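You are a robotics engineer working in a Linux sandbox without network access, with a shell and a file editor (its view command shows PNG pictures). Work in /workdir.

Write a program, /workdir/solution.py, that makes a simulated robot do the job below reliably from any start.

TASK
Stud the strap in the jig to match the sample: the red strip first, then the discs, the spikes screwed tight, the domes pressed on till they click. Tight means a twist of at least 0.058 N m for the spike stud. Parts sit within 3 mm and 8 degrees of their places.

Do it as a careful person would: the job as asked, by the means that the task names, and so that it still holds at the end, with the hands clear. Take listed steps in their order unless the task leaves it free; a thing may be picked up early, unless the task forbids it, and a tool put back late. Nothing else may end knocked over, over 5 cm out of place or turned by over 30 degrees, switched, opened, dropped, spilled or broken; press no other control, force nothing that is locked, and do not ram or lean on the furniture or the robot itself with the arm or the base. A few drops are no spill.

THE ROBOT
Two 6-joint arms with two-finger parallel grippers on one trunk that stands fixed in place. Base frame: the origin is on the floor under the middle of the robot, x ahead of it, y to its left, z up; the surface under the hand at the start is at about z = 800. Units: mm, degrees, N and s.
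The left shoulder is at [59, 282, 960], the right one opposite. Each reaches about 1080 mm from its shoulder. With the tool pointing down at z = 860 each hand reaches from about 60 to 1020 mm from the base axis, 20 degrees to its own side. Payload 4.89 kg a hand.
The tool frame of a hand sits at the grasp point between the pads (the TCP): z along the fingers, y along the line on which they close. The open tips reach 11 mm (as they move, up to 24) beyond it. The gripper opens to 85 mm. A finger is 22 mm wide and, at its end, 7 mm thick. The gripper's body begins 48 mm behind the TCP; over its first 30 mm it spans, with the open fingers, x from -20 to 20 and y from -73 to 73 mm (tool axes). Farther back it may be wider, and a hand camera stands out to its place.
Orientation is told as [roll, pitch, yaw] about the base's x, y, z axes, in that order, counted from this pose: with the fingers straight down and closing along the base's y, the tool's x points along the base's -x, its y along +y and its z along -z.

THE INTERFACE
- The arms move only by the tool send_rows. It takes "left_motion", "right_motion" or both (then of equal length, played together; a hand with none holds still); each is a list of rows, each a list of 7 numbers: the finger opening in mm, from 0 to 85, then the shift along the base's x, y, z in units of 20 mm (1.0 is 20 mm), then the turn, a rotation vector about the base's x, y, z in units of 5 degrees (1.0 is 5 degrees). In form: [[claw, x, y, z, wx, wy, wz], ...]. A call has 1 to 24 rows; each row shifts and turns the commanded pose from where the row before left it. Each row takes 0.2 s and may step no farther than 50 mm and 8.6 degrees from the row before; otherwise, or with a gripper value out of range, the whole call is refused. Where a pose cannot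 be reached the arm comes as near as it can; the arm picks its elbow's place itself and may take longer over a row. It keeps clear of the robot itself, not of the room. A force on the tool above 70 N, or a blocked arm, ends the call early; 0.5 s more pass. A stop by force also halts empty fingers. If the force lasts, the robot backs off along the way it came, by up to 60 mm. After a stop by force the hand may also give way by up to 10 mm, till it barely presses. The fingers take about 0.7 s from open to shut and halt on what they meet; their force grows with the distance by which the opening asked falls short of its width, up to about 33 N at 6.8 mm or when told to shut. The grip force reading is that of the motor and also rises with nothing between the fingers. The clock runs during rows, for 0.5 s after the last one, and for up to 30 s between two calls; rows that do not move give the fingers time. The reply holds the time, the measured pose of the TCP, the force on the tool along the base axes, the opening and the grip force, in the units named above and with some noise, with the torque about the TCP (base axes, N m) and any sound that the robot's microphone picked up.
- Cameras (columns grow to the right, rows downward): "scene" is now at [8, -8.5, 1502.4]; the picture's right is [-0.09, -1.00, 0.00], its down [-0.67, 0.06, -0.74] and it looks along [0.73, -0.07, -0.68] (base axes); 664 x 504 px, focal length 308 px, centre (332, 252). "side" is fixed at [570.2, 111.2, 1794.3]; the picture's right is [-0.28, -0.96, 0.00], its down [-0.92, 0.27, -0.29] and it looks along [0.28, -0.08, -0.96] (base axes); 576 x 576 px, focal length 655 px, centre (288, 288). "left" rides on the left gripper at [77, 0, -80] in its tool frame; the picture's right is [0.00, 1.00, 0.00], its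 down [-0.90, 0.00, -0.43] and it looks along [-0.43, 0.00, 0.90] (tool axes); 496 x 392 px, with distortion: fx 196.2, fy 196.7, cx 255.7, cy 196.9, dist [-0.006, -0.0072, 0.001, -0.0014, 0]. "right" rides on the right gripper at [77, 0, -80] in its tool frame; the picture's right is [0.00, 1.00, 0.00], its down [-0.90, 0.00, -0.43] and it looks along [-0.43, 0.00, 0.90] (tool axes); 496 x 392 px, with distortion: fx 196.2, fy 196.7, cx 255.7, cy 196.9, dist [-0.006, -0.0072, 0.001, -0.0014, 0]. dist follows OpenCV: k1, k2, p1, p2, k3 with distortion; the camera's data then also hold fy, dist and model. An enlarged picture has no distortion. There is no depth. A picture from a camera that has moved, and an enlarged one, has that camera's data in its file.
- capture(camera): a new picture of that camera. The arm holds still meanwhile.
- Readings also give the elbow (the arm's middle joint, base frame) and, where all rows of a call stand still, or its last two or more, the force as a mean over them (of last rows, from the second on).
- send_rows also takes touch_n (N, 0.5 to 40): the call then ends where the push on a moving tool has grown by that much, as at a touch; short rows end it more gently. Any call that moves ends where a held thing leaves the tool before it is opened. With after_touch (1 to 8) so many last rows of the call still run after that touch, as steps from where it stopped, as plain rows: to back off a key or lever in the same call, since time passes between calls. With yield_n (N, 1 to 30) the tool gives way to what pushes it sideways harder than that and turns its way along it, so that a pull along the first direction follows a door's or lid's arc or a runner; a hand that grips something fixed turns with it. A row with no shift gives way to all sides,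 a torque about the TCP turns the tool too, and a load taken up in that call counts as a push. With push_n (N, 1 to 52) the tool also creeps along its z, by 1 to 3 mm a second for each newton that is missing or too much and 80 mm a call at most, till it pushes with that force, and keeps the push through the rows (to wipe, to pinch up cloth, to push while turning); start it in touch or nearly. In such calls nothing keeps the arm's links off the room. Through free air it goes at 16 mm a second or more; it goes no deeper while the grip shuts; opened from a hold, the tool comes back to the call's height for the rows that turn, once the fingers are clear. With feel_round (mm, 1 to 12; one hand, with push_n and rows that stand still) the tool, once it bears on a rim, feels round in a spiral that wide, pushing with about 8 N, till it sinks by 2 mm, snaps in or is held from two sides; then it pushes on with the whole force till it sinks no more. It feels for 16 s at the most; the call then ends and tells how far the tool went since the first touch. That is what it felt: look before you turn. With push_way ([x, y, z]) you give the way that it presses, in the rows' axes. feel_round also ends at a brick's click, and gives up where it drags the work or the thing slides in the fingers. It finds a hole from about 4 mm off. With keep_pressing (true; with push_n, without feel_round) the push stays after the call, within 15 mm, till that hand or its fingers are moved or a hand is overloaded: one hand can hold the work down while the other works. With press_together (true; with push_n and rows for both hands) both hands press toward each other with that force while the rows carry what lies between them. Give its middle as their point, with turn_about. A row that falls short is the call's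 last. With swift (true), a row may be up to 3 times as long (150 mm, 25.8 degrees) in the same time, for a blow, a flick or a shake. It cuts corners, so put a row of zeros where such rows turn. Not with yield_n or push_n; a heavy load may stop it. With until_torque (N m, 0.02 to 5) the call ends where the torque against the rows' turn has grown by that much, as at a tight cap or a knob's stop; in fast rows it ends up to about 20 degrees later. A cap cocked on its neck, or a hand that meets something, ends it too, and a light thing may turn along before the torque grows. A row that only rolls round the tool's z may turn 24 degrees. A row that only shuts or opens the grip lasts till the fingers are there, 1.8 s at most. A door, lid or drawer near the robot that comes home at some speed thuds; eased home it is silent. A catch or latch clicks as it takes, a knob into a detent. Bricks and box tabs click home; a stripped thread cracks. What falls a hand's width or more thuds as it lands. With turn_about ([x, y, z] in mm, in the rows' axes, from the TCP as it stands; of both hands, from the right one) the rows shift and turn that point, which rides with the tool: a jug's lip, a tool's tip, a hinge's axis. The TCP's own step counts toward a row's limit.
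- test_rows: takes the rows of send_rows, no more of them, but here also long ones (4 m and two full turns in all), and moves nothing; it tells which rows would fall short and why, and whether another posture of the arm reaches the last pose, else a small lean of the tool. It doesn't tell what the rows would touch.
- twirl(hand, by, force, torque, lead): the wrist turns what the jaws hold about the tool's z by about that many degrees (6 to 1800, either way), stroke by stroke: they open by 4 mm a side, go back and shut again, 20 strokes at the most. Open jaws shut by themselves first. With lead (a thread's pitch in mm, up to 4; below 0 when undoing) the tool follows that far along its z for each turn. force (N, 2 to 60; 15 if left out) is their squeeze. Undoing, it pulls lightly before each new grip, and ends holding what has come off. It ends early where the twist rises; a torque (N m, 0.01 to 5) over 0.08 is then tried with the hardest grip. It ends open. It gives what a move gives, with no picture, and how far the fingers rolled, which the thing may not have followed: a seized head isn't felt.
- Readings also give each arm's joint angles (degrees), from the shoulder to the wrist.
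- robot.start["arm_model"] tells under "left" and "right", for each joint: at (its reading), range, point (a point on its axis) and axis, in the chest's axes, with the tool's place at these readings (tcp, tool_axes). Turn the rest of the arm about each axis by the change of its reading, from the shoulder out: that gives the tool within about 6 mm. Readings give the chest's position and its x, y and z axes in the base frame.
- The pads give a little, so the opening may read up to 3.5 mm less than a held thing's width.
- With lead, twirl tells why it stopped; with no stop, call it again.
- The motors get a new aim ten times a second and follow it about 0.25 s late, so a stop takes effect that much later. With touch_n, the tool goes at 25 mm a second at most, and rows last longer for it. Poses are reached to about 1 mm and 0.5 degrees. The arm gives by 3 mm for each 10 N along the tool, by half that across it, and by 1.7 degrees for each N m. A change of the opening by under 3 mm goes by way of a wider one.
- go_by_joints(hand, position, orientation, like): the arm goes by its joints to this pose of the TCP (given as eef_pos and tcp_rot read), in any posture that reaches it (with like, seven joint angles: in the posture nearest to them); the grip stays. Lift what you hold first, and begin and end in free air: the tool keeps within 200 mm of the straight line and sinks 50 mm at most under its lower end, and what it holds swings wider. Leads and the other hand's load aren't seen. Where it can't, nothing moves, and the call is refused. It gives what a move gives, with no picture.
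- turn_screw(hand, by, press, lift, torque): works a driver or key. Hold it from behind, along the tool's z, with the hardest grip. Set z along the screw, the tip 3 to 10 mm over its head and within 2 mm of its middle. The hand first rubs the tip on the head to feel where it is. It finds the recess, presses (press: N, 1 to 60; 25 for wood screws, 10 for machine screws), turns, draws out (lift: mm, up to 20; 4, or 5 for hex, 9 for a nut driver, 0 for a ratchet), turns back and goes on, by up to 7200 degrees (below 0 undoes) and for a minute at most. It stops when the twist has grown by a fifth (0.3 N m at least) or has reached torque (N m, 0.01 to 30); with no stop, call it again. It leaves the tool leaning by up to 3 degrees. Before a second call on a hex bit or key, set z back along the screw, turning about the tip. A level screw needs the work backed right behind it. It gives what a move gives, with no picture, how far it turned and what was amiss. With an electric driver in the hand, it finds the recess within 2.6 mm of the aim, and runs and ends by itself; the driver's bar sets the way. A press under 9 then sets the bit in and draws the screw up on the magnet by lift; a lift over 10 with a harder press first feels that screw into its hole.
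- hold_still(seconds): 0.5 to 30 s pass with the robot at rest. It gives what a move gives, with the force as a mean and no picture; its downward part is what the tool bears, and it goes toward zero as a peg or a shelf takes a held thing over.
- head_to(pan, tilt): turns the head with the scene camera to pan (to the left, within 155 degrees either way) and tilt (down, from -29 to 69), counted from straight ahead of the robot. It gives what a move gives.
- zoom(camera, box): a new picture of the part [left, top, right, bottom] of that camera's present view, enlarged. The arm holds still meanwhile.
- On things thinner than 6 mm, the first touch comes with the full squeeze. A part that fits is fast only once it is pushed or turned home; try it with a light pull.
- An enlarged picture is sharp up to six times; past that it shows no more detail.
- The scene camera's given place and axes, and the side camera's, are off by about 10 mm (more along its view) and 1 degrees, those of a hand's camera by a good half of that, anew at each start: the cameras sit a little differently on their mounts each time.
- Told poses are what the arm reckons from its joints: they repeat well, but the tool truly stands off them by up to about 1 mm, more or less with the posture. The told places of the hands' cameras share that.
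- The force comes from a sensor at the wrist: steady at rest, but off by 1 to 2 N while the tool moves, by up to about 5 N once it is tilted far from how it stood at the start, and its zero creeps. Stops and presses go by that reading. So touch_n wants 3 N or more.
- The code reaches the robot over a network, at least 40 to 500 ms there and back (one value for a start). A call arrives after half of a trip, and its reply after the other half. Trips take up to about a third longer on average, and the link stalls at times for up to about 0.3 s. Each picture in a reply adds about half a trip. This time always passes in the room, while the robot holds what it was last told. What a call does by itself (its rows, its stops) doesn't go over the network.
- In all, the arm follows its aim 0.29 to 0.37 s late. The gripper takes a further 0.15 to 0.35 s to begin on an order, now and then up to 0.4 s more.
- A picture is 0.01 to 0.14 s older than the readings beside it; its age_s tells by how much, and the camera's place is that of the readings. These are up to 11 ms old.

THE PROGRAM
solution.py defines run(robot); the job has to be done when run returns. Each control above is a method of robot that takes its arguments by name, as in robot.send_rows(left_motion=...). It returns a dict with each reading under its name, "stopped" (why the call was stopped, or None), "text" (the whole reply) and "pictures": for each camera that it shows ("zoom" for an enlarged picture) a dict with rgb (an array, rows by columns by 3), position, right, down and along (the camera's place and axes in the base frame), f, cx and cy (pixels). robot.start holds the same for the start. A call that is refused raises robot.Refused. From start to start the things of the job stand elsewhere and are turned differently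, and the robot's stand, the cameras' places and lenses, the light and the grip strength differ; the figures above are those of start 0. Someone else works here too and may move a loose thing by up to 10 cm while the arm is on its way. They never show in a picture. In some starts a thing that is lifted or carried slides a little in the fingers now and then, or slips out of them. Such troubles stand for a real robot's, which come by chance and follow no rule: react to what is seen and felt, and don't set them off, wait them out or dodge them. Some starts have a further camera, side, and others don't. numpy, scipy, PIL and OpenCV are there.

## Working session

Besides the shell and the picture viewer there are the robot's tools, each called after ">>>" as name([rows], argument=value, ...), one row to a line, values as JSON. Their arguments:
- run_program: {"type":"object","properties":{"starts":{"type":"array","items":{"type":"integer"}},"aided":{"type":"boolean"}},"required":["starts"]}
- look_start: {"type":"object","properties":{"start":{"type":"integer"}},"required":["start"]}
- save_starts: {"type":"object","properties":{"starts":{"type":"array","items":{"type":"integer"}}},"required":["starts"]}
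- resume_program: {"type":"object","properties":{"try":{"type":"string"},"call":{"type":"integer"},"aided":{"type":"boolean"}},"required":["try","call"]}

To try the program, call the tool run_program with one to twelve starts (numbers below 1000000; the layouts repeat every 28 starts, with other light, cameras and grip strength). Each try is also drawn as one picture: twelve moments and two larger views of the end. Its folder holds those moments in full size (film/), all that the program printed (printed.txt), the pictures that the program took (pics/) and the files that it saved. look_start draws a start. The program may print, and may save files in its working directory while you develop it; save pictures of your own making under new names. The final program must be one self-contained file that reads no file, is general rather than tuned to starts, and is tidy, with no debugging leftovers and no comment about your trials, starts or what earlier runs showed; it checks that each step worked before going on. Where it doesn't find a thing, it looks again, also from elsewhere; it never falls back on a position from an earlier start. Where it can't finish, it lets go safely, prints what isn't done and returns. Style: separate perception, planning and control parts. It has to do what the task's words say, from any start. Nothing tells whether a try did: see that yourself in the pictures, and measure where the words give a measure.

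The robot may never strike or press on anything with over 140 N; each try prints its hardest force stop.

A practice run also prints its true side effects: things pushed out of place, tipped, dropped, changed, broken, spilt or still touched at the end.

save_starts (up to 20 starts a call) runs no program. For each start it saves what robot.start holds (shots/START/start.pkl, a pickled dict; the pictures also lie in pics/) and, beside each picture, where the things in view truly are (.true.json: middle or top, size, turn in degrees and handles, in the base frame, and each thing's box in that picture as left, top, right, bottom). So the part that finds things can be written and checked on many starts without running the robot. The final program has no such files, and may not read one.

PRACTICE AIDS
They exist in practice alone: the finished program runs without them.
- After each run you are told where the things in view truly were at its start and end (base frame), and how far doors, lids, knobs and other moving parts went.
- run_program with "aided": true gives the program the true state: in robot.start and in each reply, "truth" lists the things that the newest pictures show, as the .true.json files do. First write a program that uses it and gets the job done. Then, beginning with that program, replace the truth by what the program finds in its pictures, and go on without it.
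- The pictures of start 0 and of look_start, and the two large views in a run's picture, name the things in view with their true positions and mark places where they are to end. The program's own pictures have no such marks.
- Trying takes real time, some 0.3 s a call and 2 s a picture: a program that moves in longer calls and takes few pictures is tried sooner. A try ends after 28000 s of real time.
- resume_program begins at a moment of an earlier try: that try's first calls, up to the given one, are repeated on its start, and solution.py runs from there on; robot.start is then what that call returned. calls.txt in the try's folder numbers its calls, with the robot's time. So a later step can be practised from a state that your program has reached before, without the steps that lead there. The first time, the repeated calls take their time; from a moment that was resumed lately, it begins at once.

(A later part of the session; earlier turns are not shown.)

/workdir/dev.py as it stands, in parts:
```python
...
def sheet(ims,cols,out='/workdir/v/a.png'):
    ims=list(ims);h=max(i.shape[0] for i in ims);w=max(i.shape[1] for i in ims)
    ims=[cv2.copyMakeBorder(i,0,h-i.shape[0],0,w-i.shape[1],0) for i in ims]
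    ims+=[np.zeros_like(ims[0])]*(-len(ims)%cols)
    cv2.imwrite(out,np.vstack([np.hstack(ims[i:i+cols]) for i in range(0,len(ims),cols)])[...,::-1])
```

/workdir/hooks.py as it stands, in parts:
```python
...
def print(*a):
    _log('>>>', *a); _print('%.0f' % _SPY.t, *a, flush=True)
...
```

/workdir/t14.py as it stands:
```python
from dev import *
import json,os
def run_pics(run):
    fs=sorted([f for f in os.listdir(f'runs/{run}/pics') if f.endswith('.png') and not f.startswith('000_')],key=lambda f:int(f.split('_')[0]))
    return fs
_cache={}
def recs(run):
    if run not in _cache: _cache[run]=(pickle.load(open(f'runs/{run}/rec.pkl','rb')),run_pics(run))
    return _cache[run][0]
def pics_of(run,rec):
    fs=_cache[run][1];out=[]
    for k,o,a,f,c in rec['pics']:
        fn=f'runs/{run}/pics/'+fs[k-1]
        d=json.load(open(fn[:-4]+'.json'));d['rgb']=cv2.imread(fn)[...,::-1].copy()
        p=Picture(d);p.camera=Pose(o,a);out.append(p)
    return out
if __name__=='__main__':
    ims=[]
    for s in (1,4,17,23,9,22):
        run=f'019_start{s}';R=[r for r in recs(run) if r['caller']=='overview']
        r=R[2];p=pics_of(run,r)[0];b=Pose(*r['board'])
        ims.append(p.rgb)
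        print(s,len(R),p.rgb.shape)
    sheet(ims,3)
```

View /workdir/v/a.png

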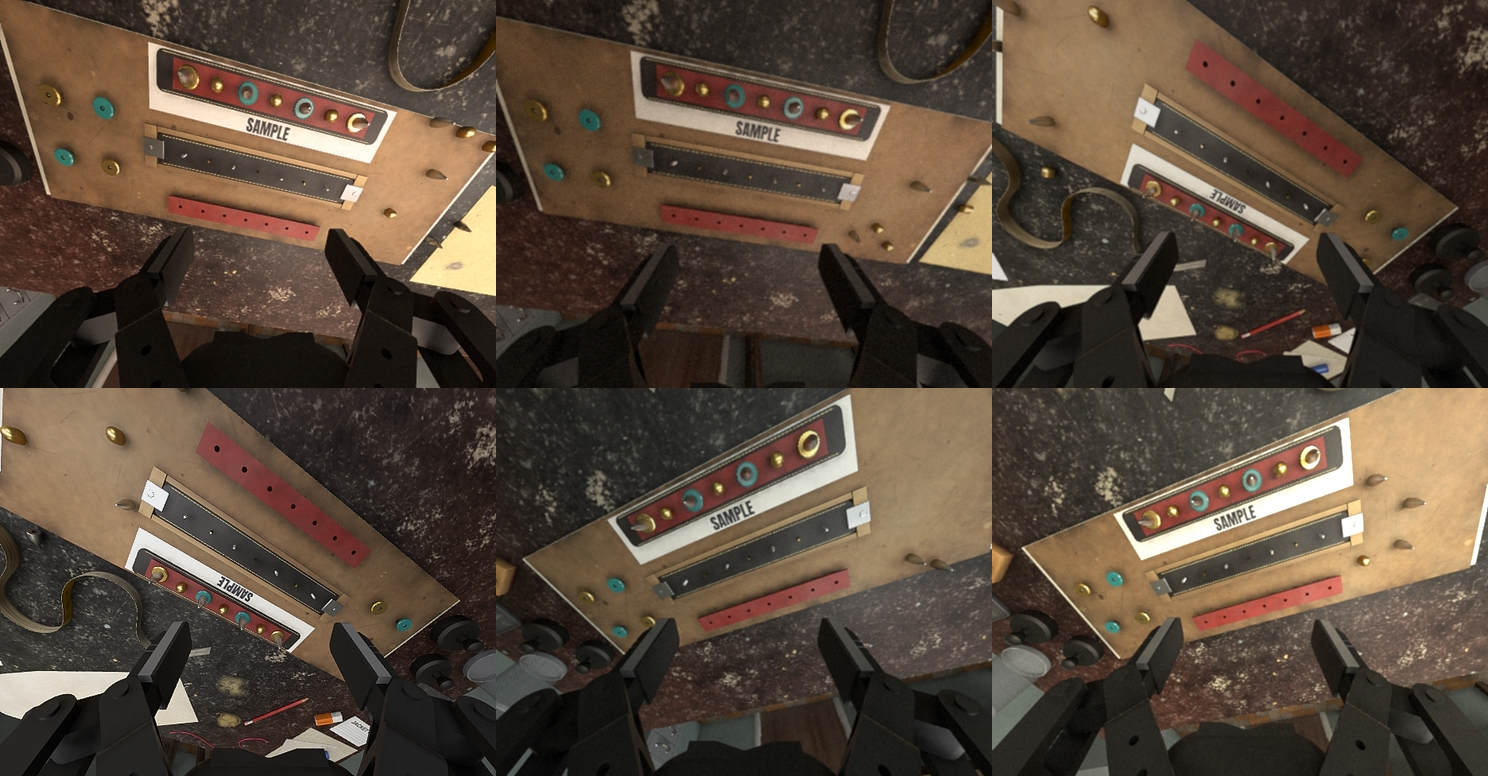

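```bash
cd /workdir; sed -n 29,75p runs/019_start17/log.txt | cut -c1-200; sed -n 33,52p runs/019_start23/log.txt | cut -c1-200; ls runs/019_start17/film
```

```text
[ 280| 446|c230]    locate_row 0.40 [ 0.03  0.04 -0.16]
[ 280| 446|c230] row left [564.37  39.38 808.75] 89.88
[ 286| 459|c239]   close left guess strip 0.46 t0 [13. 79.] -> strip 0.35 at [14.9 80.   8.9] tilt 0 err [-0.6 14.4 -0.4] true tilt 0
[ 286| 460|c239] take left strip lean -0 head -90 x 0.0 hold 2.8
[ 293| 470|c244]   load 0.33 d [-0.04 -0.44  0.05] [ 1.3 -0.1 -0.1] true (array([  0.4, -14.4,   0.4]), 0, -90.0) g30.0/25 F[-0.6  0.3  0. ]
[ 295| 473|c245]   taken g30.0/25 F[-0.3  0.2 -1.1] [ 0.57  0.   21.35]
[ 297| 477|c247]   load 0.18 d [-0.03 -0.41  0.12] [ 1.2 -0.   0. ] true (array([  0.1, -14.2,   1.2]), 0, -90.0) g30.0/25 F[-0.7  0.7 -0.5]
[ 300| 482|c248]   down at -0.0 off [-0.37 -0.17 11.6 ] [ 0.2 -0.3  0. ] lean 0.2 g30.0/25 F[-0.8  0.5  0.1]
[ 300| 482|c248]   fast False
[ 303| 489|c251]   load 0.16 d [ 1.99 -0.53  0.06] [ 1.1 -0.7 -0.2] true (array([ -0.5, -14.1,   1.4]), 0, -90.0) g30.0/25 F[-0.7  0.2 -0.6]
[ 303| 489|c251] >>> setback: the strip slid in the fingers
[ 305| 492|c252] put down [-0. 80.] head -90 tilt 0 fall 2.2
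[ 318| 518|c266]    locate_row 0.39 [-0.1  -0.04 -0.2 ]
[ 318| 518|c266] row left [564.28  39.35 808.75] 89.88
[ 324| 534|c275]   close left guess strip 1.00 t0 [ 0. 80.] -> strip 0.36 at [-9.9 80.1  9.3] tilt 0 err [-0.8  4.6  0.1] true tilt 0
[ 324| 534|c275] take left strip lean -0 head -90 x -0.0 hold 2.9
[ 333| 546|c281]   load 0.46 d [-5.4  -0.3   0.05] [-1.3  1.  -0.2] true (array([ 0.5, -4.6,  0.9]), 0, -90.0) g30.0/25 F[-0.6  0.1 -0.4]
[ 335| 551|c282]   taken g30.0/25 F[-0.4  0.5 -1. ] [-0.33  0.   20.63]
[ 337| 556|c283] >>> setback: the strip slipped out
[ 357| 592|c297]    locate_row 0.05 [1.08 7.02 0.51]
[ 357| 592|c297] >>> setback: the posts could not be made out
[ 371| 616|c307]    locate_row 0.05 [ 0.15 -4.66  0.71]
[ 371| 616|c307] >>> setback: the posts could not be made out
[ 377| 630|c316]    locate_row 0.05 [-0.01  5.22  0.59]
[ 377| 630|c316] >>> setback: the posts could not be made out
[ 391| 651|c326]    locate_row 0.03 [ 1.21 -7.05  0.51]
[ 391| 651|c326] >>> setback: the posts could not be made out
[ 405| 670|c336]    locate_row 0.06 [0.19 3.38 0.51]
[ 405| 670|c336] >>> setback: the posts could not be made out
[ 419| 691|c346]    locate_row 0.04 [ 0.91 -5.85  0.7 ]
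[ 419| 691|c346] >>> setback: the posts could not be made out
[ 433| 711|c356]    locate_row 0.05 [-0.01  6.41  0.44]
[ 433| 711|c356] >>> setback: the posts could not be made out
[ 439| 723|c365]    locate_row 0.05 [-0.01  4.61  0.79]
[ 439| 723|c365] >>> setback: the posts could not be made out
[ 445| 736|c374]    locate_row 0.05 [0.19 6.3  0.37]
[ 445| 736|c374] >>> setback: the posts could not be made out
[ 451| 749|c383]    locate_row 0.04 [ 0.15 -5.92  0.5 ]
[ 451| 749|c383] >>> setback: the posts could not be made out
[ 451| 749|c383] >>> gave up: too many tries at the strips
[ 451| 749|c383] >>> not done: strip, disc, spike, dome, disc, spike, dome, disc, spike, dome, disc, spike
[ 456| 752|c384] >>> end 195 pictures
[ 281| 471|c254]    locate_row 0.41 [ 0.09 -0.   -0.03]
[ 281| 471|c254] row left [614.63  89.13 808.55] 89.91
[ 286| 483|c263]   close left guess strip 0.49 t0 [13. 79.] -> strip 0.38 at [ 5.3 80.2  9.5] tilt 0 err [-0.5  4.5  0.1] true tilt 0
[ 286| 483|c263] take left strip lean -0 head -90 x -0.0 hold 2.9
[ 294| 495|c268]   load 0.46 d [-5.15 -0.1   0.06] [4.  0.9 0. ] true (array([ 0.3, -4.5,  0. ]), 0, -90.0) g30.0/20 F[0.  0.1 0.4]
[ 296| 499|c269]   taken g0.0/16 F[-0.2 -0.2  0.1] [ 0.01  0.   20.92]
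[ 296| 500|c270]       ! stopped in row 1 (left hand): the held thing left the tool; the commanded pose is now the measured one 
[ 296| 500|c270] >>> setback: the left hand was stopped on its way
[ 309| 522|c283]    locate_row 0.41 [-0.12  0.05 -0.13]
[ 309| 522|c283] row left [614.51  89.18 808.55] 89.91
[ 314| 535|c292]   close left guess strip 0.44 t0 [-15. -81.] -> strip 0.27 at [-15.1 -90.2   8.7] tilt 7 NO TRUTH
[ 314| 535|c292] take left strip lean -0 head -90 x -0.0 hold 3.0
[ 323| 547|c297]   load 0.31 d [ 7.4  -0.03  0.07] [11.6  1.2 -0.3] true None g30.0/20 F[-0.4  0.6  3.7]
[ 325| 551|c298]   taken g30.0/20 F[ 0.2  0.1 -2. ] [-0.23  0.   21.06]
[ 327| 559|c300]   load 0.33 d [ 7.74 -0.19  0.11] [13.4  0.6 -0.1] true None g30.0/20 F[-1.7  1.   7.4]
[ 333| 581|c305]   down at -0.0 off [ 1.69 -0.79 20.6 ] [ 0.1 -0.2  0.2] lean 0.2 g30.0/19 F[-0.9 -0.1  1.6]
[ 333| 581|c305]   fast False
[ 336| 592|c308]   load 0.34 d [ 7.93 -0.28  0.1 ] [13.1  0.6 -0.1] true None g30.0/20 F[-2.4 -0.2 22.1]
[ 341| 612|c313]   down at -0.0 off [ 1.49 -0.29 20.5 ] [0.  0.2 0.2] lean 0.2 g30.0/20 F[-1.7  0.   3.1]
[ 341| 612|c313]   fast False
00_0s.png
01_20s.png
02_44s.png
03_68s.png
04_97s.png
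05_122s.png
06_152s.png
07_192s.png
08_243s.png
09_305s.png
10_377s.png
11_457s.png
```

```bash
cd /workdir; cat > t15.py <<'E'
from t14 import *
run='019_start17';R=recs(run)
L=[i for i,r in enumerate(R) if r['caller']=='overview']
print(L,[r['caller'] for r in R[L[2]:]])
r=R[L[3]];ims=[pics_of(run,r)[0].rgb];print([t for t in r['truth'] if 'red' in t['name']],r['board'][0])
ims+=[p.rgb for p in pics_of(run,R[L[3]+1])[:5]]
sheet(ims,3)
E
python3 t15.py
```

```text
[0, 9, 35, 40] ['overview', 'locate_row', 'look_closely', 'locate_row', 'look_closely', 'overview', 'locate_row', 'locate_row', 'locate_row', 'locate_row', 'locate_row', 'locate_row', 'locate_row', 'locate_row', 'locate_row', 'locate_row']
[{'name': 'red leather strip', 'centre': [552.0, 35.0, 821.0], 'size': [240.0, 30.0, 3.0], 'yaw': -90.0, 'tilt': 26, 'foot_top_z': [813.0, 829.0]}] [564.28  39.35 808.75]
```

View /workdir/v/a.png

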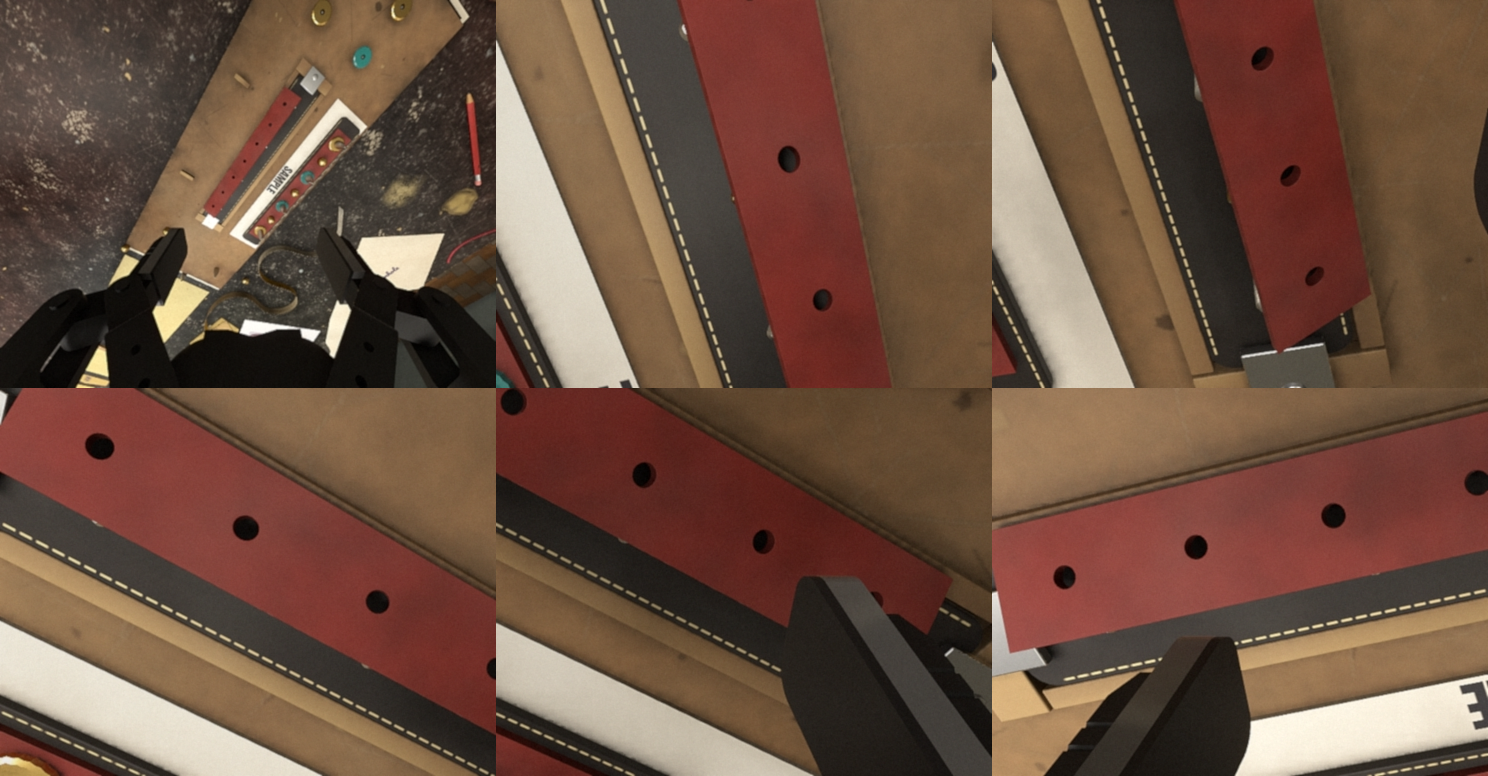

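```bash
cd /workdir; for s in 2 3 5 6 9 11 22 25; do echo "== $s"; grep ">>>" runs/019_start$s/log.txt | sed 's/.*>>> //' | sort | uniq -c | sort -rn | cut -c1-90; done; grep -n -B4 "did not close" runs/019_start11/log.txt | cut -c1-200 | head -24
```

```text
== 2
     39 setback: there is no disc that a hand can get at
      4 setback: the disc slid in the fingers
      1 setback: the strip would not go on its post
      1 setback: the hand was stopped while it looked
      1 setback: a disc is no longer where it was
      1 not done: spike, dome, disc, spike, dome, spike, dome, spike
      1 gave up: too many tries at the discs
      1 end 3778 pictures
== 3
     24 setback: there is no disc that a hand can get at
      7 setback: a disc is no longer where it was
      5 setback: the disc slid in the fingers
      4 setback: the fingers met something above the disc
      2 setback: the hand was stopped while it looked
      2 setback: the disc would not go on its post
      1 setback: the strip does not sit on its seat
      1 setback: the fingers did not close on the disc
      1 setback: the disc does not sit on its seat
      1 not done: disc, spike, dome, disc, spike, dome, spike, dome, spike
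      1 gave up: too many tries at the discs
      1 end 5686 pictures
== 5
     22 setback: the dome slid in the fingers
      3 setback: the dome would not go on its post
      2 setback: the strip slid in the fingers
      1 setback: the strip would not go on its post
      1 not done: tightening a spike, tightening a spike, tightening a spike, tightening a
      1 end 720 pictures
== 6
     33 setback: the dome slid in the fingers
     18 setback: the spike slid in the fingers
      2 setback: the left hand was stopped on its way
      2 setback: a strip is no longer where it was
      1 setback: the strip would not go on its post
      1 setback: the dome would not go on its post
      1 not done: dome, dome, tightening a spike, tightening a spike, tightening a spike, 
      1 gave up: too many tries at the domes
      1 end 806 pictures
== 9
     31 setback: the spike slid in the fingers
      2 setback: there is no strip that a hand can get at
      2 setback: a strip is no longer where it was
      1 setback: the strip would not go on its post
      1 setback: the right hand cannot get at the strip
      1 setback: the left hand cannot get at the strip
      1 setback: the dome would not go on its post
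      1 setback: the dome slid in the fingers
      1 not done: tightening a spike, tightening a spike, tightening a spike, tightening a
      1 end 609 pictures
== 11
     16 setback: a post could not be made out
     12 setback: the fingers did not close on the disc
      9 setback: a disc is no longer where it was
      6 setback: there is no disc that a hand can get at
      6 setback: the dome would not go on its post
      4 setback: the disc does not sit on its seat
      2 setback: the dome slid in the fingers
      2 setback: the disc slid in the fingers
      2 setback: the disc did not come up
      1 setback: the spike slid in the fingers
      1 setback: the left hand was stopped on its way
      1 setback: the hand was stopped while it looked
      1 not done: tightening a spike, tightening a spike, tightening a spike, tightening a
      1 end 1450 pictures
== 22
     10 setback: the spike slid in the fingers
      1 setback: there is no strip that a hand can get at
      1 setback: the left hand cannot get at the strip
      1 setback: the dome would not go on its post
      1 setback: a strip is no longer where it was
      1 not done: tightening a spike, tightening a spike, tightening a spike, tightening a
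      1 end 363 pictures
== 25
     32 setback: the dome slid in the fingers
      9 setback: the spike slid in the fingers
      4 setback: there is no disc that a hand can get at
      3 setback: the dome would not go on its post
      2 setback: a post could not be made out
      1 not done: dome, dome, dome, tightening a spike, tightening a spike, tightening a s
      1 gave up: too many tries at the domes
      1 end 907 pictures
118-[1259|1914|c1020]   close left guess disc 0.18 t4 [ -8. -60.] -> None
119-[1273|1927|c1027]   close right guess disc 0.17 t8 [148.  -2.] -> None
120-[1278|1934|c1033]   close right guess disc 0.37 t1 [121.  57.] -> disc teal 0.44 at [120.9  57.4   2.3] tilt 1 err [-0.3  0.4 -0.2] true tilt 0
121-[1278|1935|c1033] take right disc lean 20 head 7 x 9.3 hold 1.4
122:[1287|1947|c1038] >>> setback: the fingers did not close on the disc
--
138-[1585|2297|c1285] search ['disc'] [102.   1.  11.] 53
139-[1846|2613|c1498]   close left guess disc 0.29 t13 [102.   1.] -> None
140-[1861|2628|c1505]   close right guess disc 0.42 t1 [96. 52.] -> disc teal 0.44 at [96.2 51.5  2.2] tilt 1 err [-0.2  0.2 -0.3] true tilt 0
141-[1861|2628|c1505] take right disc lean 20 head 39 x 9.3 hold 1.3
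142:[1868|2641|c1509] >>> setback: the fingers did not close on the disc
--
176-[2232|3240|c1803]   fast True
177-[2240|3255|c1810]   inspect disc 0.20 at [102.3  -0.4   9.6] tilt 6 err [-0.2 -0.8  0.1] true tilt 0 off [-0.63 -0.24  0.6 ] tilt 6.1
178-[2245|3266|c1816]   close right guess disc 0.44 t1 [96. 52.] -> disc teal 0.43 at [99.2 57.2  2.3] tilt 1 err [-0.5  0.1 -0.2] true tilt 0
179-[2245|3266|c1816] take right disc lean 20 head 23 x 9.3 hold 1.4
180:[2253|3280|c1820] >>> setback: the fingers did not close on the disc
181-[2263|3302|c1829]   close right guess disc 0.43 t1 [99. 57.] -> disc teal 0.41 at [89.3 55.3  2.2] tilt 1 err [ 0.5  0.  -0.3] true tilt 0
182-[2263|3302|c1829] take right disc lean 20 head 9 x 9.3 hold 1.3
183:[2270|3315|c1833] >>> setback: the fingers did not close on the disc
--
194-[2350|3459|c1894]   close right guess disc 0.36 t8 [164.  60.] -> disc brass 0.32 at [164.5  59.9   3. ] tilt 5 err [ 0.  -0.2  0.5] true tilt 0
195-[2364|3477|c1901]   close left guess disc 0.46 t1 [30. 60.] -> disc teal 0.43 at [30.2 59.4  2.2] tilt 1 err [-0.2 -0.9 -0.3] true tilt 0
196-[2364|3477|c1901] take left disc lean 15 head -24 x 9.0 hold 1.4
```

```bash
cd /workdir; for s in 11 3 2 25; do echo "== $s"; awk '/take .* strip/{f=1} f' runs/019_start$s/log.txt | grep -v "  strap\|close .* -> None" | sed 's/the force on the tool changed.*got/TOUCH/' | cut -c17-175 | head -42; done
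```

```text
== 11
 take left strip lean -40 head 90 x 11.1 hold 0.0
   load 0.55 d [0.74 1.04 0.09] [-2.1 -0.3 -1.3] true (array([-0.3,  0.5,  0.2]), 0, 90.0) g30.0/45 F[-1.3  0.6 -0.1]
   taken g30.0/44 F[-1.1  0.3 -0.7] [11.13  0.   37.24]
   load 0.34 d [0.92 0.69 0.13] [-1.   0.5 -1. ] true (array([0.2, 0.3, 0.6]), 0, 90.0) g30.0/45 F[-0.8 -0.1 -0.1]
   down at 0.0 off [0.51 0.1  4.08] [-0.2 -0.  -0.2] lean 39.8 g30.0/45 F[-0.6 -0.1  0.3]
   fast True
   inspect strip 0.43 at [-0.3  0.   5. ] tilt 0 err [-0.3 -0.1 -0.5] true tilt 0 off [ 0.03  0.26 -0.49] tilt 0.1
   close right guess disc 0.29 t7 [259. -34.] -> disc brass 0.32 at [259.4 -34.3  11. ] tilt 5 err [-0.1  0.3  0.5] true tilt 0
 take right disc lean -0 head -45 x 0.0 hold 3.0
   load 0.34 d [0.98 0.24 0.01] [-0.8  3.2  0.1] true (array([-0. , -0.3, -0.6]), 2, -90.0) g23.1/45 F[-0.1  0.   1. ]
   taken g23.1/45 F[-0.8  0.2  0.5] [-0.36 -0.   21.22]
    locate_post 0.37 [ 0.31  0.83 -0.02]
   load 0.35 d [0.52 0.17 0.01] [-0.8  3.5  0.1] true (array([-0.3,  0.3, -0.7]), 2, -29.0) g23.1/45 F[-0.2 -0.1  1.2]
   down at 102.0 off [-0.62  0.1   3.38] [ 0.2 -0.4 -0.1] lean 0.4 g23.1/45 F[ 0.  -0.1  1.7]
   fast True
   inspect disc 0.21 at [102.2  -1.    9.8] tilt 8 err [-1.2 -0.8  0.3] true tilt 0 off [-1.28 -0.11  0.79] tilt 8.0
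 >>> setback: the disc does not sit on its seat
   close right guess disc 0.29 t5 [260.  41.] -> disc teal 0.44 at [259.9  40.4  10.5] tilt 0 err [-0.2  0.5 -0. ] true tilt 0
 take right disc lean 10 head -1 x 7.2 hold 2.8
   load 0.39 d [0.05 0.25 0.  ] [-0.7  1.4  0.1] true (array([ 0.2, -0.2,  0. ]), 1, -90.0) g23.9/45 F[ 0.7 -0.4  0.8]
   taken g23.9/45 F[ 0.8 -0.7  0.5] [ 7.68  0.   21.81]
    locate_post 0.11 [-0.26 -1.1  -0.47]
 >>> setback: a post could not be made out
 put down [120.  60.] head 15 tilt 0 fall 2.7
   close right guess disc 0.38 t2 [200. -35.] -> disc teal 0.37 at [200.  -34.8  10.4] tilt 2 err [-0.2  0.5 -0.1] true tilt 0
 take right disc lean 10 head -25 x 7.2 hold 2.9
   load 0.39 d [-0.1   0.13  0.  ] [-0.7  1.1  0.1] true (array([ 0.2, -0.5,  0.1]), 1, -90.0) g23.9/44 F[ 0.4 -0.5  1.4]
   taken g23.9/45 F[ 0.2 -0.4  0.6] [ 7.27 -0.   21.35]
    locate_post 0.25 [-0.02 -0.12 -0.77]
   load 0.39 d [-0.08  0.29  0.01] [-0.5  1.6  0.1] true (array([ 0.4, -0.2, -0. ]), 2, -35.0) g23.9/45 F[ 0.4 -0.9  0.7]
   down at 34.0 off [-0.37  0.17  3.49] [-0.1 -0.1 -0.2] lean 10.5 g23.9/44 F[ 0.8 -0.6  1.9]
   fast True
   inspect disc 0.32 at [33.8  0.7  8.9] tilt 1 err [ 0.6  0.5 -0.6] true tilt 0 off [ 0.7  0.2 -0.1] tilt 0.5
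 >>> setback: a disc is no longer where it was
 search ['disc'] [102.  -1.  10.] 9
   close right guess disc 0.32 t14 [101.  -0.] -> disc brass 0.21 at [101.7   0.2  11.1] tilt 10 err [ 1.  -0.4  1.6] true tilt 0
   close right guess disc 0.21 t10 [102.   0.] -> disc brass 0.23 at [101.   -0.4  11.3] tilt 12 err [0.4 0.3 1.8] true tilt 0
 take right disc lean -0 head 90 x -0.0 hold 3.0
   load 0.19 d [4.09 0.36 0.01] [ 0.4 -7.7  0. ] true (array([ 0.6, -0.3, -2.4]), 0, -30.0) g23.9/45 F[-0.5  0.   2.2]
   taken g23.9/44 F[-0.6 -0.2  0.3] [ 0.42  0.   21.45]
    locate_post 0.39 [0.14 0.12 0.2 ]
   load 0.31 d [2.35 0.22 0.02] [0.1 5.9 0. ] true (array([-0.6,  0.3, -2.1]), 0, -105.0) g23.9/45 F[ 0.  -0.3  1. ]
== 3
 take left strip lean -0 head -90 x -0.0 hold 2.8
   load 0.52 d [-0.08 -0.34  0.04] [-2.9 -0.  -0.2] true None g30.0/41 F[-0.1 -0.6  0.7]
   taken g30.0/41 F[ 0.1 -0.1 -0.8] [-0.13  0.   21.85]
   load 0.37 d [-0.22 -0.5  -0.  ] [-0.4 -0.1 -0.2] true None g30.0/41 F[ 0.3 -0.2  0.4]
   down at -0.0 off [ 0.35 -0.34  2.19] [-0.4 -0.2  0.2] lean 0.1 g30.0/41 F[-0.6 -0.8  1.4]
   fast True
   inspect strip 0.31 at [-0.6  0.3  7.3] tilt 3 NO TRUTH off [-0.25 -0.58  1.76] tilt 2.7
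 >>> setback: the strip does not sit on its seat
    locate_row 0.29 [-0.05  0.1  -0.28]
 row left [613.89  89.29 808.57] 90.02
   close left guess strip 0.31 t3 [-1.  0.] -> strip 0.30 at [-0.5  0.   7.3] tilt 6 NO TRUTH
 take left strip lean -0 head -90 x -0.0 hold 2.9
   load 0.38 d [ 1.4  -0.51  0.04] [-6.2 -0.8  0.1] true None g30.0/41 F[ 1.  -0.1  2.6]
   taken g30.0/41 F[-0.5 -0.6  0. ] [-0.15  0.   21.39]
   load 0.43 d [ 0.62 -0.38  0.08] [-4.9 -0.3 -0.1] true None g30.0/41 F[-0.2 -0.2  0.2]
   down at 0.0 off [-0.39 -0.22  2.64] [-0.3 -0.   0.2] lean 0.3 g30.0/40 F[ 0.1 -0.1  2.1]
   fast True
   inspect strip 0.34 at [-0.3  0.8  6.2] tilt 1 NO TRUTH off [-0.75 -0.33  0.71] tilt 1.0
   close left guess disc 0.36 t3 [260. -35.] -> disc brass 0.35 at [259.9 -35.4  11.1] tilt 5 err [-0.8 -0.8  0.7] true tilt 0
 take left disc lean -0 head 75 x -0.0 hold 3.0
   load 0.33 d [1.51 0.65 0.01] [ 0.2  5.  -0. ] true (array([-0.5,  0.8, -0.9]), 2, 90.0) g23.1/41 F[-0.2  0.   0.7]
   taken g23.1/41 F[-0.9 -0.7  0.3] [-0.57  0.   21.24]
    locate_post 0.38 [-0.28 -0.22 -0.05]
   load 0.33 d [2.23 0.24 0.02] [-0.7  4.7 -0. ] true (array([ 0.4,  1.4, -0.4]), 2, 0.0) g23.1/41 F[-0.2 -0.5  1.1]
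   down at 102.0 off [ 0.14 -0.05  2.88] [ 0.1 -0.2 -0.1] lean 0.7 g23.1/41 F[-0.4 -0.3  2.1]
   fast True
   inspect disc 0.19 at [103.3   1.6   8.3] tilt 6 err [-2.1  0.3  1.8] true tilt 0 off [-1.83  1.39 -0.73] tilt 6.2
 >>> setback: the disc does not sit on its seat
 search ['disc'] [102.   0.   9.] 9
   close left guess disc 0.38 t4 [200.  39.] -> disc brass 0.37 at [200.3  39.5  10.9] tilt 5 err [-0.9 -0.7  0.5] true tilt 0
 take left disc lean -0 head 45 x -0.0 hold 3.0
   load 0.34 d [0.6  0.69 0.01] [-0.6  1.1 -0. ] true (array([ 0.1,  1.5, -0.5]), 1, 90.0) g23.1/41 F[ 0.  -1.1  0.4]
   taken g23.1/41 F[-0.5 -0.5  0. ] [ 0.49 -0.   21.01]
    locate_post 0.38 [-0.06  0.03 -0.16]
   load 0.30 d [1.01 0.24 0.02] [-1.7  3.4  0.1] true (array([ 1.3,  0.3, -0.3]), 1, 30.0) g23.1/41 F[-0.2 -0.3  0.6]
   down at 102.0 off [-0.11  0.04  3.12] [0.  0.1 0.3] lean 0.1 g23.1/41 F[ 0.2 -0.2  1.5]
   fast True
   inspect disc 0.36 at [101.9   0.4  10.3] tilt 0 err [-0.9 -1.  -0.1] true tilt 0 off [-0.39 -0.07  1.33] tilt 0.4
 search ['disc'] [102.  -0.  20.] 5
   close left guess disc 0.32 t5 [260.  39.] -> disc teal 0.30 at [260.   39.1  11. ] tilt 5 err [-0.6 -0.9  0.6] true tilt 0
 take left disc lean -0 head 60 x -0.0 hold 3.0
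   load 0.36 d [1.13 0.64 0.01] [-0.7  1.8 -0.2] true (array([ 0.6,  0.8, -0.7]), 2, 90.0) g23.9/41 F[-0.5 -0.2  1. ]
== 2
 take left strip lean -0 head -90 x 0.0 hold 2.9
   load 0.57 d [-5.31 -0.71  0.07] [-1.6  0.3 -0. ] true (array([-0.1, -4.5,  0.1]), 0, -90.0) g30.0/37 F[ 0.  -0.5  0.1]
   taken g30.0/37 F[ 0.3  0.6 -1. ] [ 0.18  0.   21.  ]
   load 0.49 d [-5.23 -0.93 -0.07] [0.3 0.2 0. ] true (array([ 0. , -4.9,  0.4]), 1, -90.0) g30.0/37 F[-0.3 -0.1  0.3]
   down at -0.0 off [ 0.2  -0.53 12.04] [-0.4 -0.   0.1] lean 0.3 g30.0/37 F[0.1 0.  0.8]
   fast False
   load 0.47 d [-5.33 -0.81 -0.05] [0.1 0.2 0. ] true (array([-0.2, -4.8,  1.2]), 0, -90.0) g30.0/37 F[-0.4 -0.1 -0.1]
   down at -0.0 off [ 0.3  -0.53 12.04] [-0.4 -0.   0.1] lean 0.3 g30.0/37 F[-0.1 -0.4  0.1]
   fast False
   load 0.44 d [-5.13 -0.75 -0.02] [0.2 0.1 0. ] true (array([ 0.3, -4.7,  0.4]), 0, -90.0) g30.0/37 F[-0.3  0.  -0.4]
   down at -0.0 off [ 0.5   0.07 11.74] [-0.3 -0.1  0.1] lean 0.3 g30.0/37 F[0.  0.  0.2]
   fast False
 >>> setback: the strip would not go on its post
 put down [-0. 80.] head -90 tilt 0 fall 2.6
    locate_row 0.41 [-0.03 -0.03 -0.05]
 row left [564.37  39.27 808.57] 89.96
   close left guess strip 1.00 t0 [-0. 80.] -> strip 0.60 at [-5.7 80.   9.3] tilt 0 err [-0.6 -0.3 -0.1] true tilt 0
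 take left strip lean -0 head -90 x 0.0 hold 2.8
   load 0.58 d [-0.18 -0.64  0.02] [-0.3 -0.3  0.1] true (array([-0.2,  0.2,  1.2]), 0, -90.0) g30.0/37 F[ 0.  -0.7 -0.4]
   taken g30.0/37 F[ 0.  -0.5 -0.2] [-0.25  0.   21.34]
   load 0.37 d [ 0.04 -1.05  0.08] [ 0.8  0.1 -0.2] true (array([-0.1,  1.1, -0.2]), 0, -90.0) g30.0/37 F[-0.1  0.1 -1.1]
   down at -0.0 off [0.33 0.09 2.4 ] [ 0.  -0.  -0.2] lean 0.2 g30.0/37 F[-0.7 -0.1  0.1]
   fast True
   inspect strip 0.45 at [0.  0.5 4.8] tilt 0 err [-0.1 -0.7 -0.7] true tilt 0 off [-0.47  0.02 -0.72] tilt 0.1
   close left guess disc 0.44 t0 [260.  40.] -> disc teal 0.43 at [260.   40.2  10.2] tilt 0 err [-0.7 -0.7 -0.2] true tilt 0
 take left disc lean -0 head -0 x -0.0 hold 2.8
   load 0.36 d [-0.1  -0.87  0.  ] [-0.3  2.3  0. ] true (array([ 0.6, -0.2,  0.2]), 1, 90.0) g24.1/36 F[ 0.4 -0.3 -0.2]
   taken g24.1/37 F[-0.2 -0.2 -0.5] [-0.55  0.   21.12]
    locate_post 0.39 [ 0.08  0.02 -0.03]
   load 0.40 d [-0.97 -1.23  0.  ] [ 0.9 -1.6 -0. ] true (array([ 0.7, -0.1,  1.7]), 2, 94.0) g23.8/37 F[ 0.3 -0.3 -0.4]
 >>> setback: the disc slid in the fingers
 put down [30. 60.] head 330 tilt 0 fall 2.9
 >>> setback: a disc is no longer where it was
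 search ['disc'] [200.  40.  11.] 13
   close left guess disc 0.35 t13 [200.  40.] -> disc brass 0.33 at [200.1  40.3  10.9] tilt 4 err [-0.7 -0.6  0.5] true tilt 0
   close left guess disc 0.33 t5 [260. -35.] -> disc brass 0.33 at [260.1 -34.5  11.1] tilt 6 err [-0.9 -0.7  0.7] true tilt 0
 take left disc lean -0 head 75 x 0.0 hold 3.0
   load 0.34 d [0.53 0.6  0.01] [ 0.2  2.7 -0. ] true (array([-0.2,  0.7, -0.8]), 1, 90.0) g23.1/37 F[ 0.6 -1.   0.1]
   taken g23.1/36 F[-0.1 -0.8 -0.2] [ 0.1   0.   21.41]
    locate_post 0.40 [-0.03 -0.1   0.27]
   load 0.14 d [0.57 0.3  0.01] [ 0.8  3.1 -0. ] true (array([ 0.6, -0.3, -0.7]), 1, 15.0) g23.1/37 F[ 0.1 -0.1 -0.4]
   down at 102.0 off [-0.52 -0.29  2.82] [0.1 0.2 0. ] lean 0.5 g23.1/37 F[ 0.5 -0.3  0.8]
== 25
 take right strip lean 20 head 90 x -16.5 hold 0.0
   load 0.49 d [-0.17 -0.43  0.06] [-1.2  0.4  0.2] true (array([0.2, 1. , 1.6]), 0, 90.0) g30.1/26 F[ 0.8  0.1 -0.2]
   taken g30.1/26 F[ 0.9  0.2 -1. ] [-16.33   0.    29.23]
   load 0.46 d [-0.54 -0.06  0.07] [-0.4  0.4  0.1] true (array([-0.3,  1.2,  1.3]), 1, 90.0) g30.1/26 F[ 0.8 -0.1 -0.5]
   down at 0.0 off [ 0.22 -0.28  4.04] [-0.2  0.2  0.2] lean 19.9 g30.1/26 F[0.6 0.3 0.5]
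   fast True
   inspect strip 0.43 at [0.2 0.  4.9] tilt 1 err [ 0.1 -1.1 -0.9] true tilt 0 off [ 0.04 -0.21 -0.64] tilt 0.7
   close right guess disc 0.38 t0 [260. -35.] -> disc brass 0.38 at [260.2 -35.   10.2] tilt 1 err [-0.1 -1.1 -0.5] true tilt 0
 take right disc lean -0 head -0 x 0.0 hold 2.9
   load 0.40 d [ 0.43 -0.46  0.  ] [0.1 2.3 0.1] true (array([0.1, 0.5, 0.4]), 1, -90.0) g24.1/25 F[ 0.1 -0.1  0.4]
   taken g24.1/26 F[ 0.  -0.2 -0.3] [-0.36  0.   21.41]
    locate_post 0.37 [ 0.04 -0.03  0.17]
   load 0.42 d [ 0.29 -0.67  0.01] [0.1 0.3 0.2] true (array([-0.2, -0.2,  0.3]), 0, -75.0) g24.1/26 F[ 0.  -0.2  0. ]
   down at 102.0 off [ 0.67 -0.28  2.54] [-0.1 -0.2  0.2] lean 0.1 g24.1/26 F[0.1 0.  0.8]
   fast True
   inspect disc 0.29 at [102.9   0.1   8.9] tilt 4 err [ 0.2 -0.9 -0.9] true tilt 0 off [ 0.06 -1.03 -0.12] tilt 3.8
   close right guess disc 0.34 t3 [260.  40.] -> disc teal 0.45 at [259.9  39.9  10. ] tilt 0 err [-0.2 -0.9 -0.7] true tilt 0
 take right disc lean -0 head -0 x -0.0 hold 2.8
   load 0.34 d [-0.66 -0.84 -0.  ] [-0.4  1.5  0.1] true (array([0.2, 0.6, 1.4]), 1, -90.0) g24.1/26 F[-0.2 -0.3  0.1]
   taken g24.1/26 F[ 0.1 -0.3 -0.6] [ 0.19  0.   22.54]
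    locate_post 0.34 [ 0.08 -0.16  0.08]
   load 0.41 d [-0.43 -0.57 -0.  ] [0.3 0.1 0.1] true (array([-0.3,  0.9,  2.1]), 1, -74.0) g24.1/26 F[ 0.2 -0.3  0.1]
   down at 34.0 off [0.05 0.23 1.61] [ 0.2 -0.   0.1] lean 0.3 g24.1/26 F[-0.2 -0.3  1.2]
   fast True
   inspect disc 0.30 at [34.6  0.8  8.8] tilt 5 err [ 0.9 -0.7 -0.9] true tilt 0 off [ 0.61 -0.47 -0.17] tilt 5.0
   close right guess disc 0.44 t0 [200. -35.] -> disc teal 0.42 at [199.9 -35.1  10. ] tilt 0 err [-0.1 -1.  -0.7] true tilt 0
 take right disc lean -0 head 15 x 0.0 hold 2.8
   load 0.36 d [-0.4  -0.53  0.  ] [ 0.4  0.2 -0. ] true (array([0.2, 0.8, 0.7]), 1, -90.0) g23.1/26 F[ 0.1 -0.1  0.1]
   taken g23.1/26 F[-0.4 -0.3 -0.3] [-0.12 -0.   21.72]
    locate_post 0.38 [-0.01  0.1  -0.13]
   load 0.39 d [-0.03 -0.55  0.01] [ 0.6 -0.  -0.1] true (array([-0.2,  1. ,  0.9]), 1, -90.0) g23.1/25 F[-0.5 -0.3  0.1]
   down at -34.0 off [-0.11  0.06  2.43] [0.2 0.1 0. ] lean 0.2 g23.1/26 F[0.1 0.1 0.8]
   fast True
   inspect disc 0.34 at [-33.7  -0.    8.7] tilt 1 err [ 0.2 -1.3 -1.1] true tilt 0 off [-0.01 -0.25 -0.3 ] tilt 0.6
   close right guess disc 0.33 t0 [200.  40.] -> disc brass 0.40 at [200.2  40.1  10.1] tilt 1 err [ 0.2 -1.2 -0.6] true tilt 0
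 take right disc lean 10 head 1 x 7.2 hold 2.9
   load 0.43 d [ 0.28 -0.72  0.  ] [0.2 1.9 0. ] true (array([-0.1,  0.2,  0.5]), 1, -90.0) g24.1/26 F[-0.2 -0.3  0.4]
   taken g24.1/26 F[-0.5 -0.5 -0.2] [ 7.24 -0.   21.81]
    locate_post 0.20 [ 0.1   0.02 -1.07]
 >>> setback: a post could not be made out
 put down [-180.  -45.] head 30 tilt 0 fall 2.7
 >>> setback: there is no disc that a hand can get at
```

```bash
cd /workdir; for s in 2 3 6 11; do echo "== $s"; grep -B4 -E "was stopped (while|on)" runs/019_start$s/log.txt | cut -c1-260; done; cat > t15.py <<'E'
from t14 import *
ims=[]
for run in ('019_start11','019_start25'):
    R=[r for r in recs(run) if r['caller']=='locate_post']
    sc=[float(l.split('locate_post')[1].split()[0]) for l in open(f'runs/{run}/log.txt') if 'locate_post' in l]
    print(len(R),len(sc),sc[:60])
    k=0
    for r,s in zip(R,sc):
        if s<=0.2 and k<(3 if '11' in run else 1) and (k==0 or r is not R[1]):
            if k==1 and s>0.15: continue
            ims+=[cv2.resize(p.rgb,None,fx=.6,fy=.6,interpolation=cv2.INTER_AREA) for p in pics_of(run,r)];k+=1
sheet(ims,6)
E
python3 t15.py
```

```text
== 2
[1010|1625|c850] take left disc lean -0 head -30 x -0.0 hold 1.9
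[1018|1651|c855]   load 0.40 d [ 0.81 -0.63  0.01] [0.1 0.8 0. ] true (array([-0.1,  0.2, -0.4]), 0, 45.0) g23.1/37 F[-0.1 -1.3  3. ]
[1020|1661|c856]   taken g23.1/37 F[0.3 0.6 0.2] [ 0.25  0.   23.32]
[1024|1670|c859]       ! stopped in row 4 (left hand): the held thing left the tool; the commanded pose is now the measured one 
[1024|1670|c859] >>> setback: the hand was stopped while it looked
== 3
[ 820|1230|c689] take left disc lean -0 head -15 x -0.0 hold 1.9
[ 830|1251|c696]   load 0.36 d [ 1.84 -0.18  0.01] [ 0.1  2.  -0. ] true (array([ 0.9,  0.9, -0.6]), 0, -30.0) g23.1/41 F[-0.3 -1.4  2.6]
[ 832|1256|c697]   taken g23.1/41 F[-0.1 -0.5 -0.4] [-0.39 -0.   23.55]
[ 836|1262|c700]       ! stopped in row 4 (left hand): the held thing left the tool; the commanded pose is now the measured one 
[ 836|1262|c700] >>> setback: the hand was stopped while it looked
--
[15135|21184|c11352]   load 0.39 d [0.53 0.18 0.01] [-0.4  0.5 -0. ] true (array([-0.3,  0.4,  0.4]), 1, 29.0) g23.1/41 F[ 1.6  1.1 -0.5]
[15138|21191|c11353]   down at -34.0 off [ 0.08 -0.27  3.15] [-0.1 -0.1  0.3] lean 1.1 g23.1/41 F[1.9 1.3 1.5]
[15138|21191|c11353]   fast False
[15144|21204|c11359]       ! stopped in row 4 (right hand): the held thing left the tool; the commanded pose is now the measured one 
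[15144|21204|c11359] >>> setback: the hand was stopped while it looked
== 6
[2711|5404|c1806]   load 0.35 d [-1.5  -0.7  -0.01] [ 0.2  0.8 -0. ] true (array([ 0.2, -1.7,  2.3]), 1, -46.0) g14.0/28 F[-0.6 -0.2  0. ]
[2711|5404|c1806] >>> setback: the dome slid in the fingers
[2713|5407|c1807] put down [-120.   60.] head 0 tilt 0 fall -0.9
[2717|5415|c1808]       ! stopped in row 16 (left hand): the held thing left the tool; the commanded pose is now the measured one 
[2717|5415|c1808] >>> setback: the left hand was stopped on its way
--
[3856|7712|c2559] take left dome lean -0 head -15 x 0.0 hold 1.8
[3865|7722|c2564]   load 0.40 d [ 0.25 -0.02  0.  ] [ 0.1 -0.2 -0. ] true (array([-0.1, -0.4,  1.4]), 0, -30.0) g14.0/28 F[-0.8 -0.5  0.1]
[3867|7726|c2565]   taken g14.0/28 F[-1.1 -0.7 -0.3] [-0.08  0.   25.45]
[3869|7729|c2566]       ! stopped in row 8 (left hand): the held thing left the tool; the commanded pose is now the measured one 
[3869|7729|c2566] >>> setback: the left hand was stopped on its way
== 11
[2951|4600|c2397] take left disc lean 15 head -20 x 9.0 hold 1.4
[2959|4611|c2402]   load 0.40 d [0.9  0.27 0.  ] [-0.1  1.4  0.1] true (array([ 0.5,  0.7, -0.5]), 1, -60.0) g23.5/45 F[-0.6  0.8  2.8]
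[2960|4616|c2403]   taken g23.5/45 F[-1.3  0.6  0.2] [ 9.01  0.   24.16]
[2964|4623|c2406]       ! stopped in row 3 (left hand): the held thing left the tool; the commanded pose is now the measured one 
[2964|4623|c2406] >>> setback: the hand was stopped while it looked
--
[5256|10675|c3939] take left dome lean 20 head -24 x 10.1 hold 1.6
[5265|10687|c3945]   load 0.41 d [0.17 0.09 0.  ] [-0.1  0.3  0. ] true (array([0.6, 0.7, 0.5]), 1, -80.0) g14.5/45 F[-0.9  0.1 -0.2]
[5266|10690|c3946]   taken g14.5/44 F[-0.4  0.3 -0.4] [10.66  0.   26.45]
[5269|10696|c3947]       ! stopped in row 11 (left hand): the held thing left the tool; the commanded pose is now the measured one 
[5269|10696|c3947] >>> setback: the left hand was stopped on its way
61 61 [0.37, 0.11, 0.25, 0.39, 0.38, 0.33, 0.35, 0.42, 0.47, 0.08, 0.11, 0.13, 0.32, 0.39, 0.08, 0.06, 0.17, 0.2, 0.36, 0.36, 0.41, 0.37, 0.37, 0.29, 0.34, 0.41, 0.41, 0.39, 0.35, 0.39, 0.36, 0.35, 0.38, 0.37, 0.39, 0.27, 0.36, 0.32, 0.3, 0.32, 0.37, 0.36, 0.31, 0.31, 0.3, 0.25, 0.34, 0.32, 0.16, 0.14, 0.19, 0.11, 0.09, 0.1, 0.07, 0.15, 0.12, 0.34, 0.21, 0.3]
85 85 [0.37, 0.34, 0.38, 0.2, 0.37, 0.31, 0.39, 0.32, 0.32, 0.38, 0.36, 0.38, 0.31, 0.34, 0.37, 0.27, 0.35, 0.33, 0.35, 0.29, 0.26, 0.35, 0.34, 0.29, 0.31, 0.28, 0.33, 0.31, 0.27, 0.28, 0.24, 0.35, 0.3, 0.34, 0.32, 0.31, 0.33, 0.33, 0.32, 0.3, 0.31, 0.31, 0.27, 0.31, 0.31, 0.3, 0.33, 0.34, 0.31, 0.29, 0.23, 0.3, 0.35, 0.3, 0.35, 0.29, 0.31, 0.34, 0.34, 0.31]
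```

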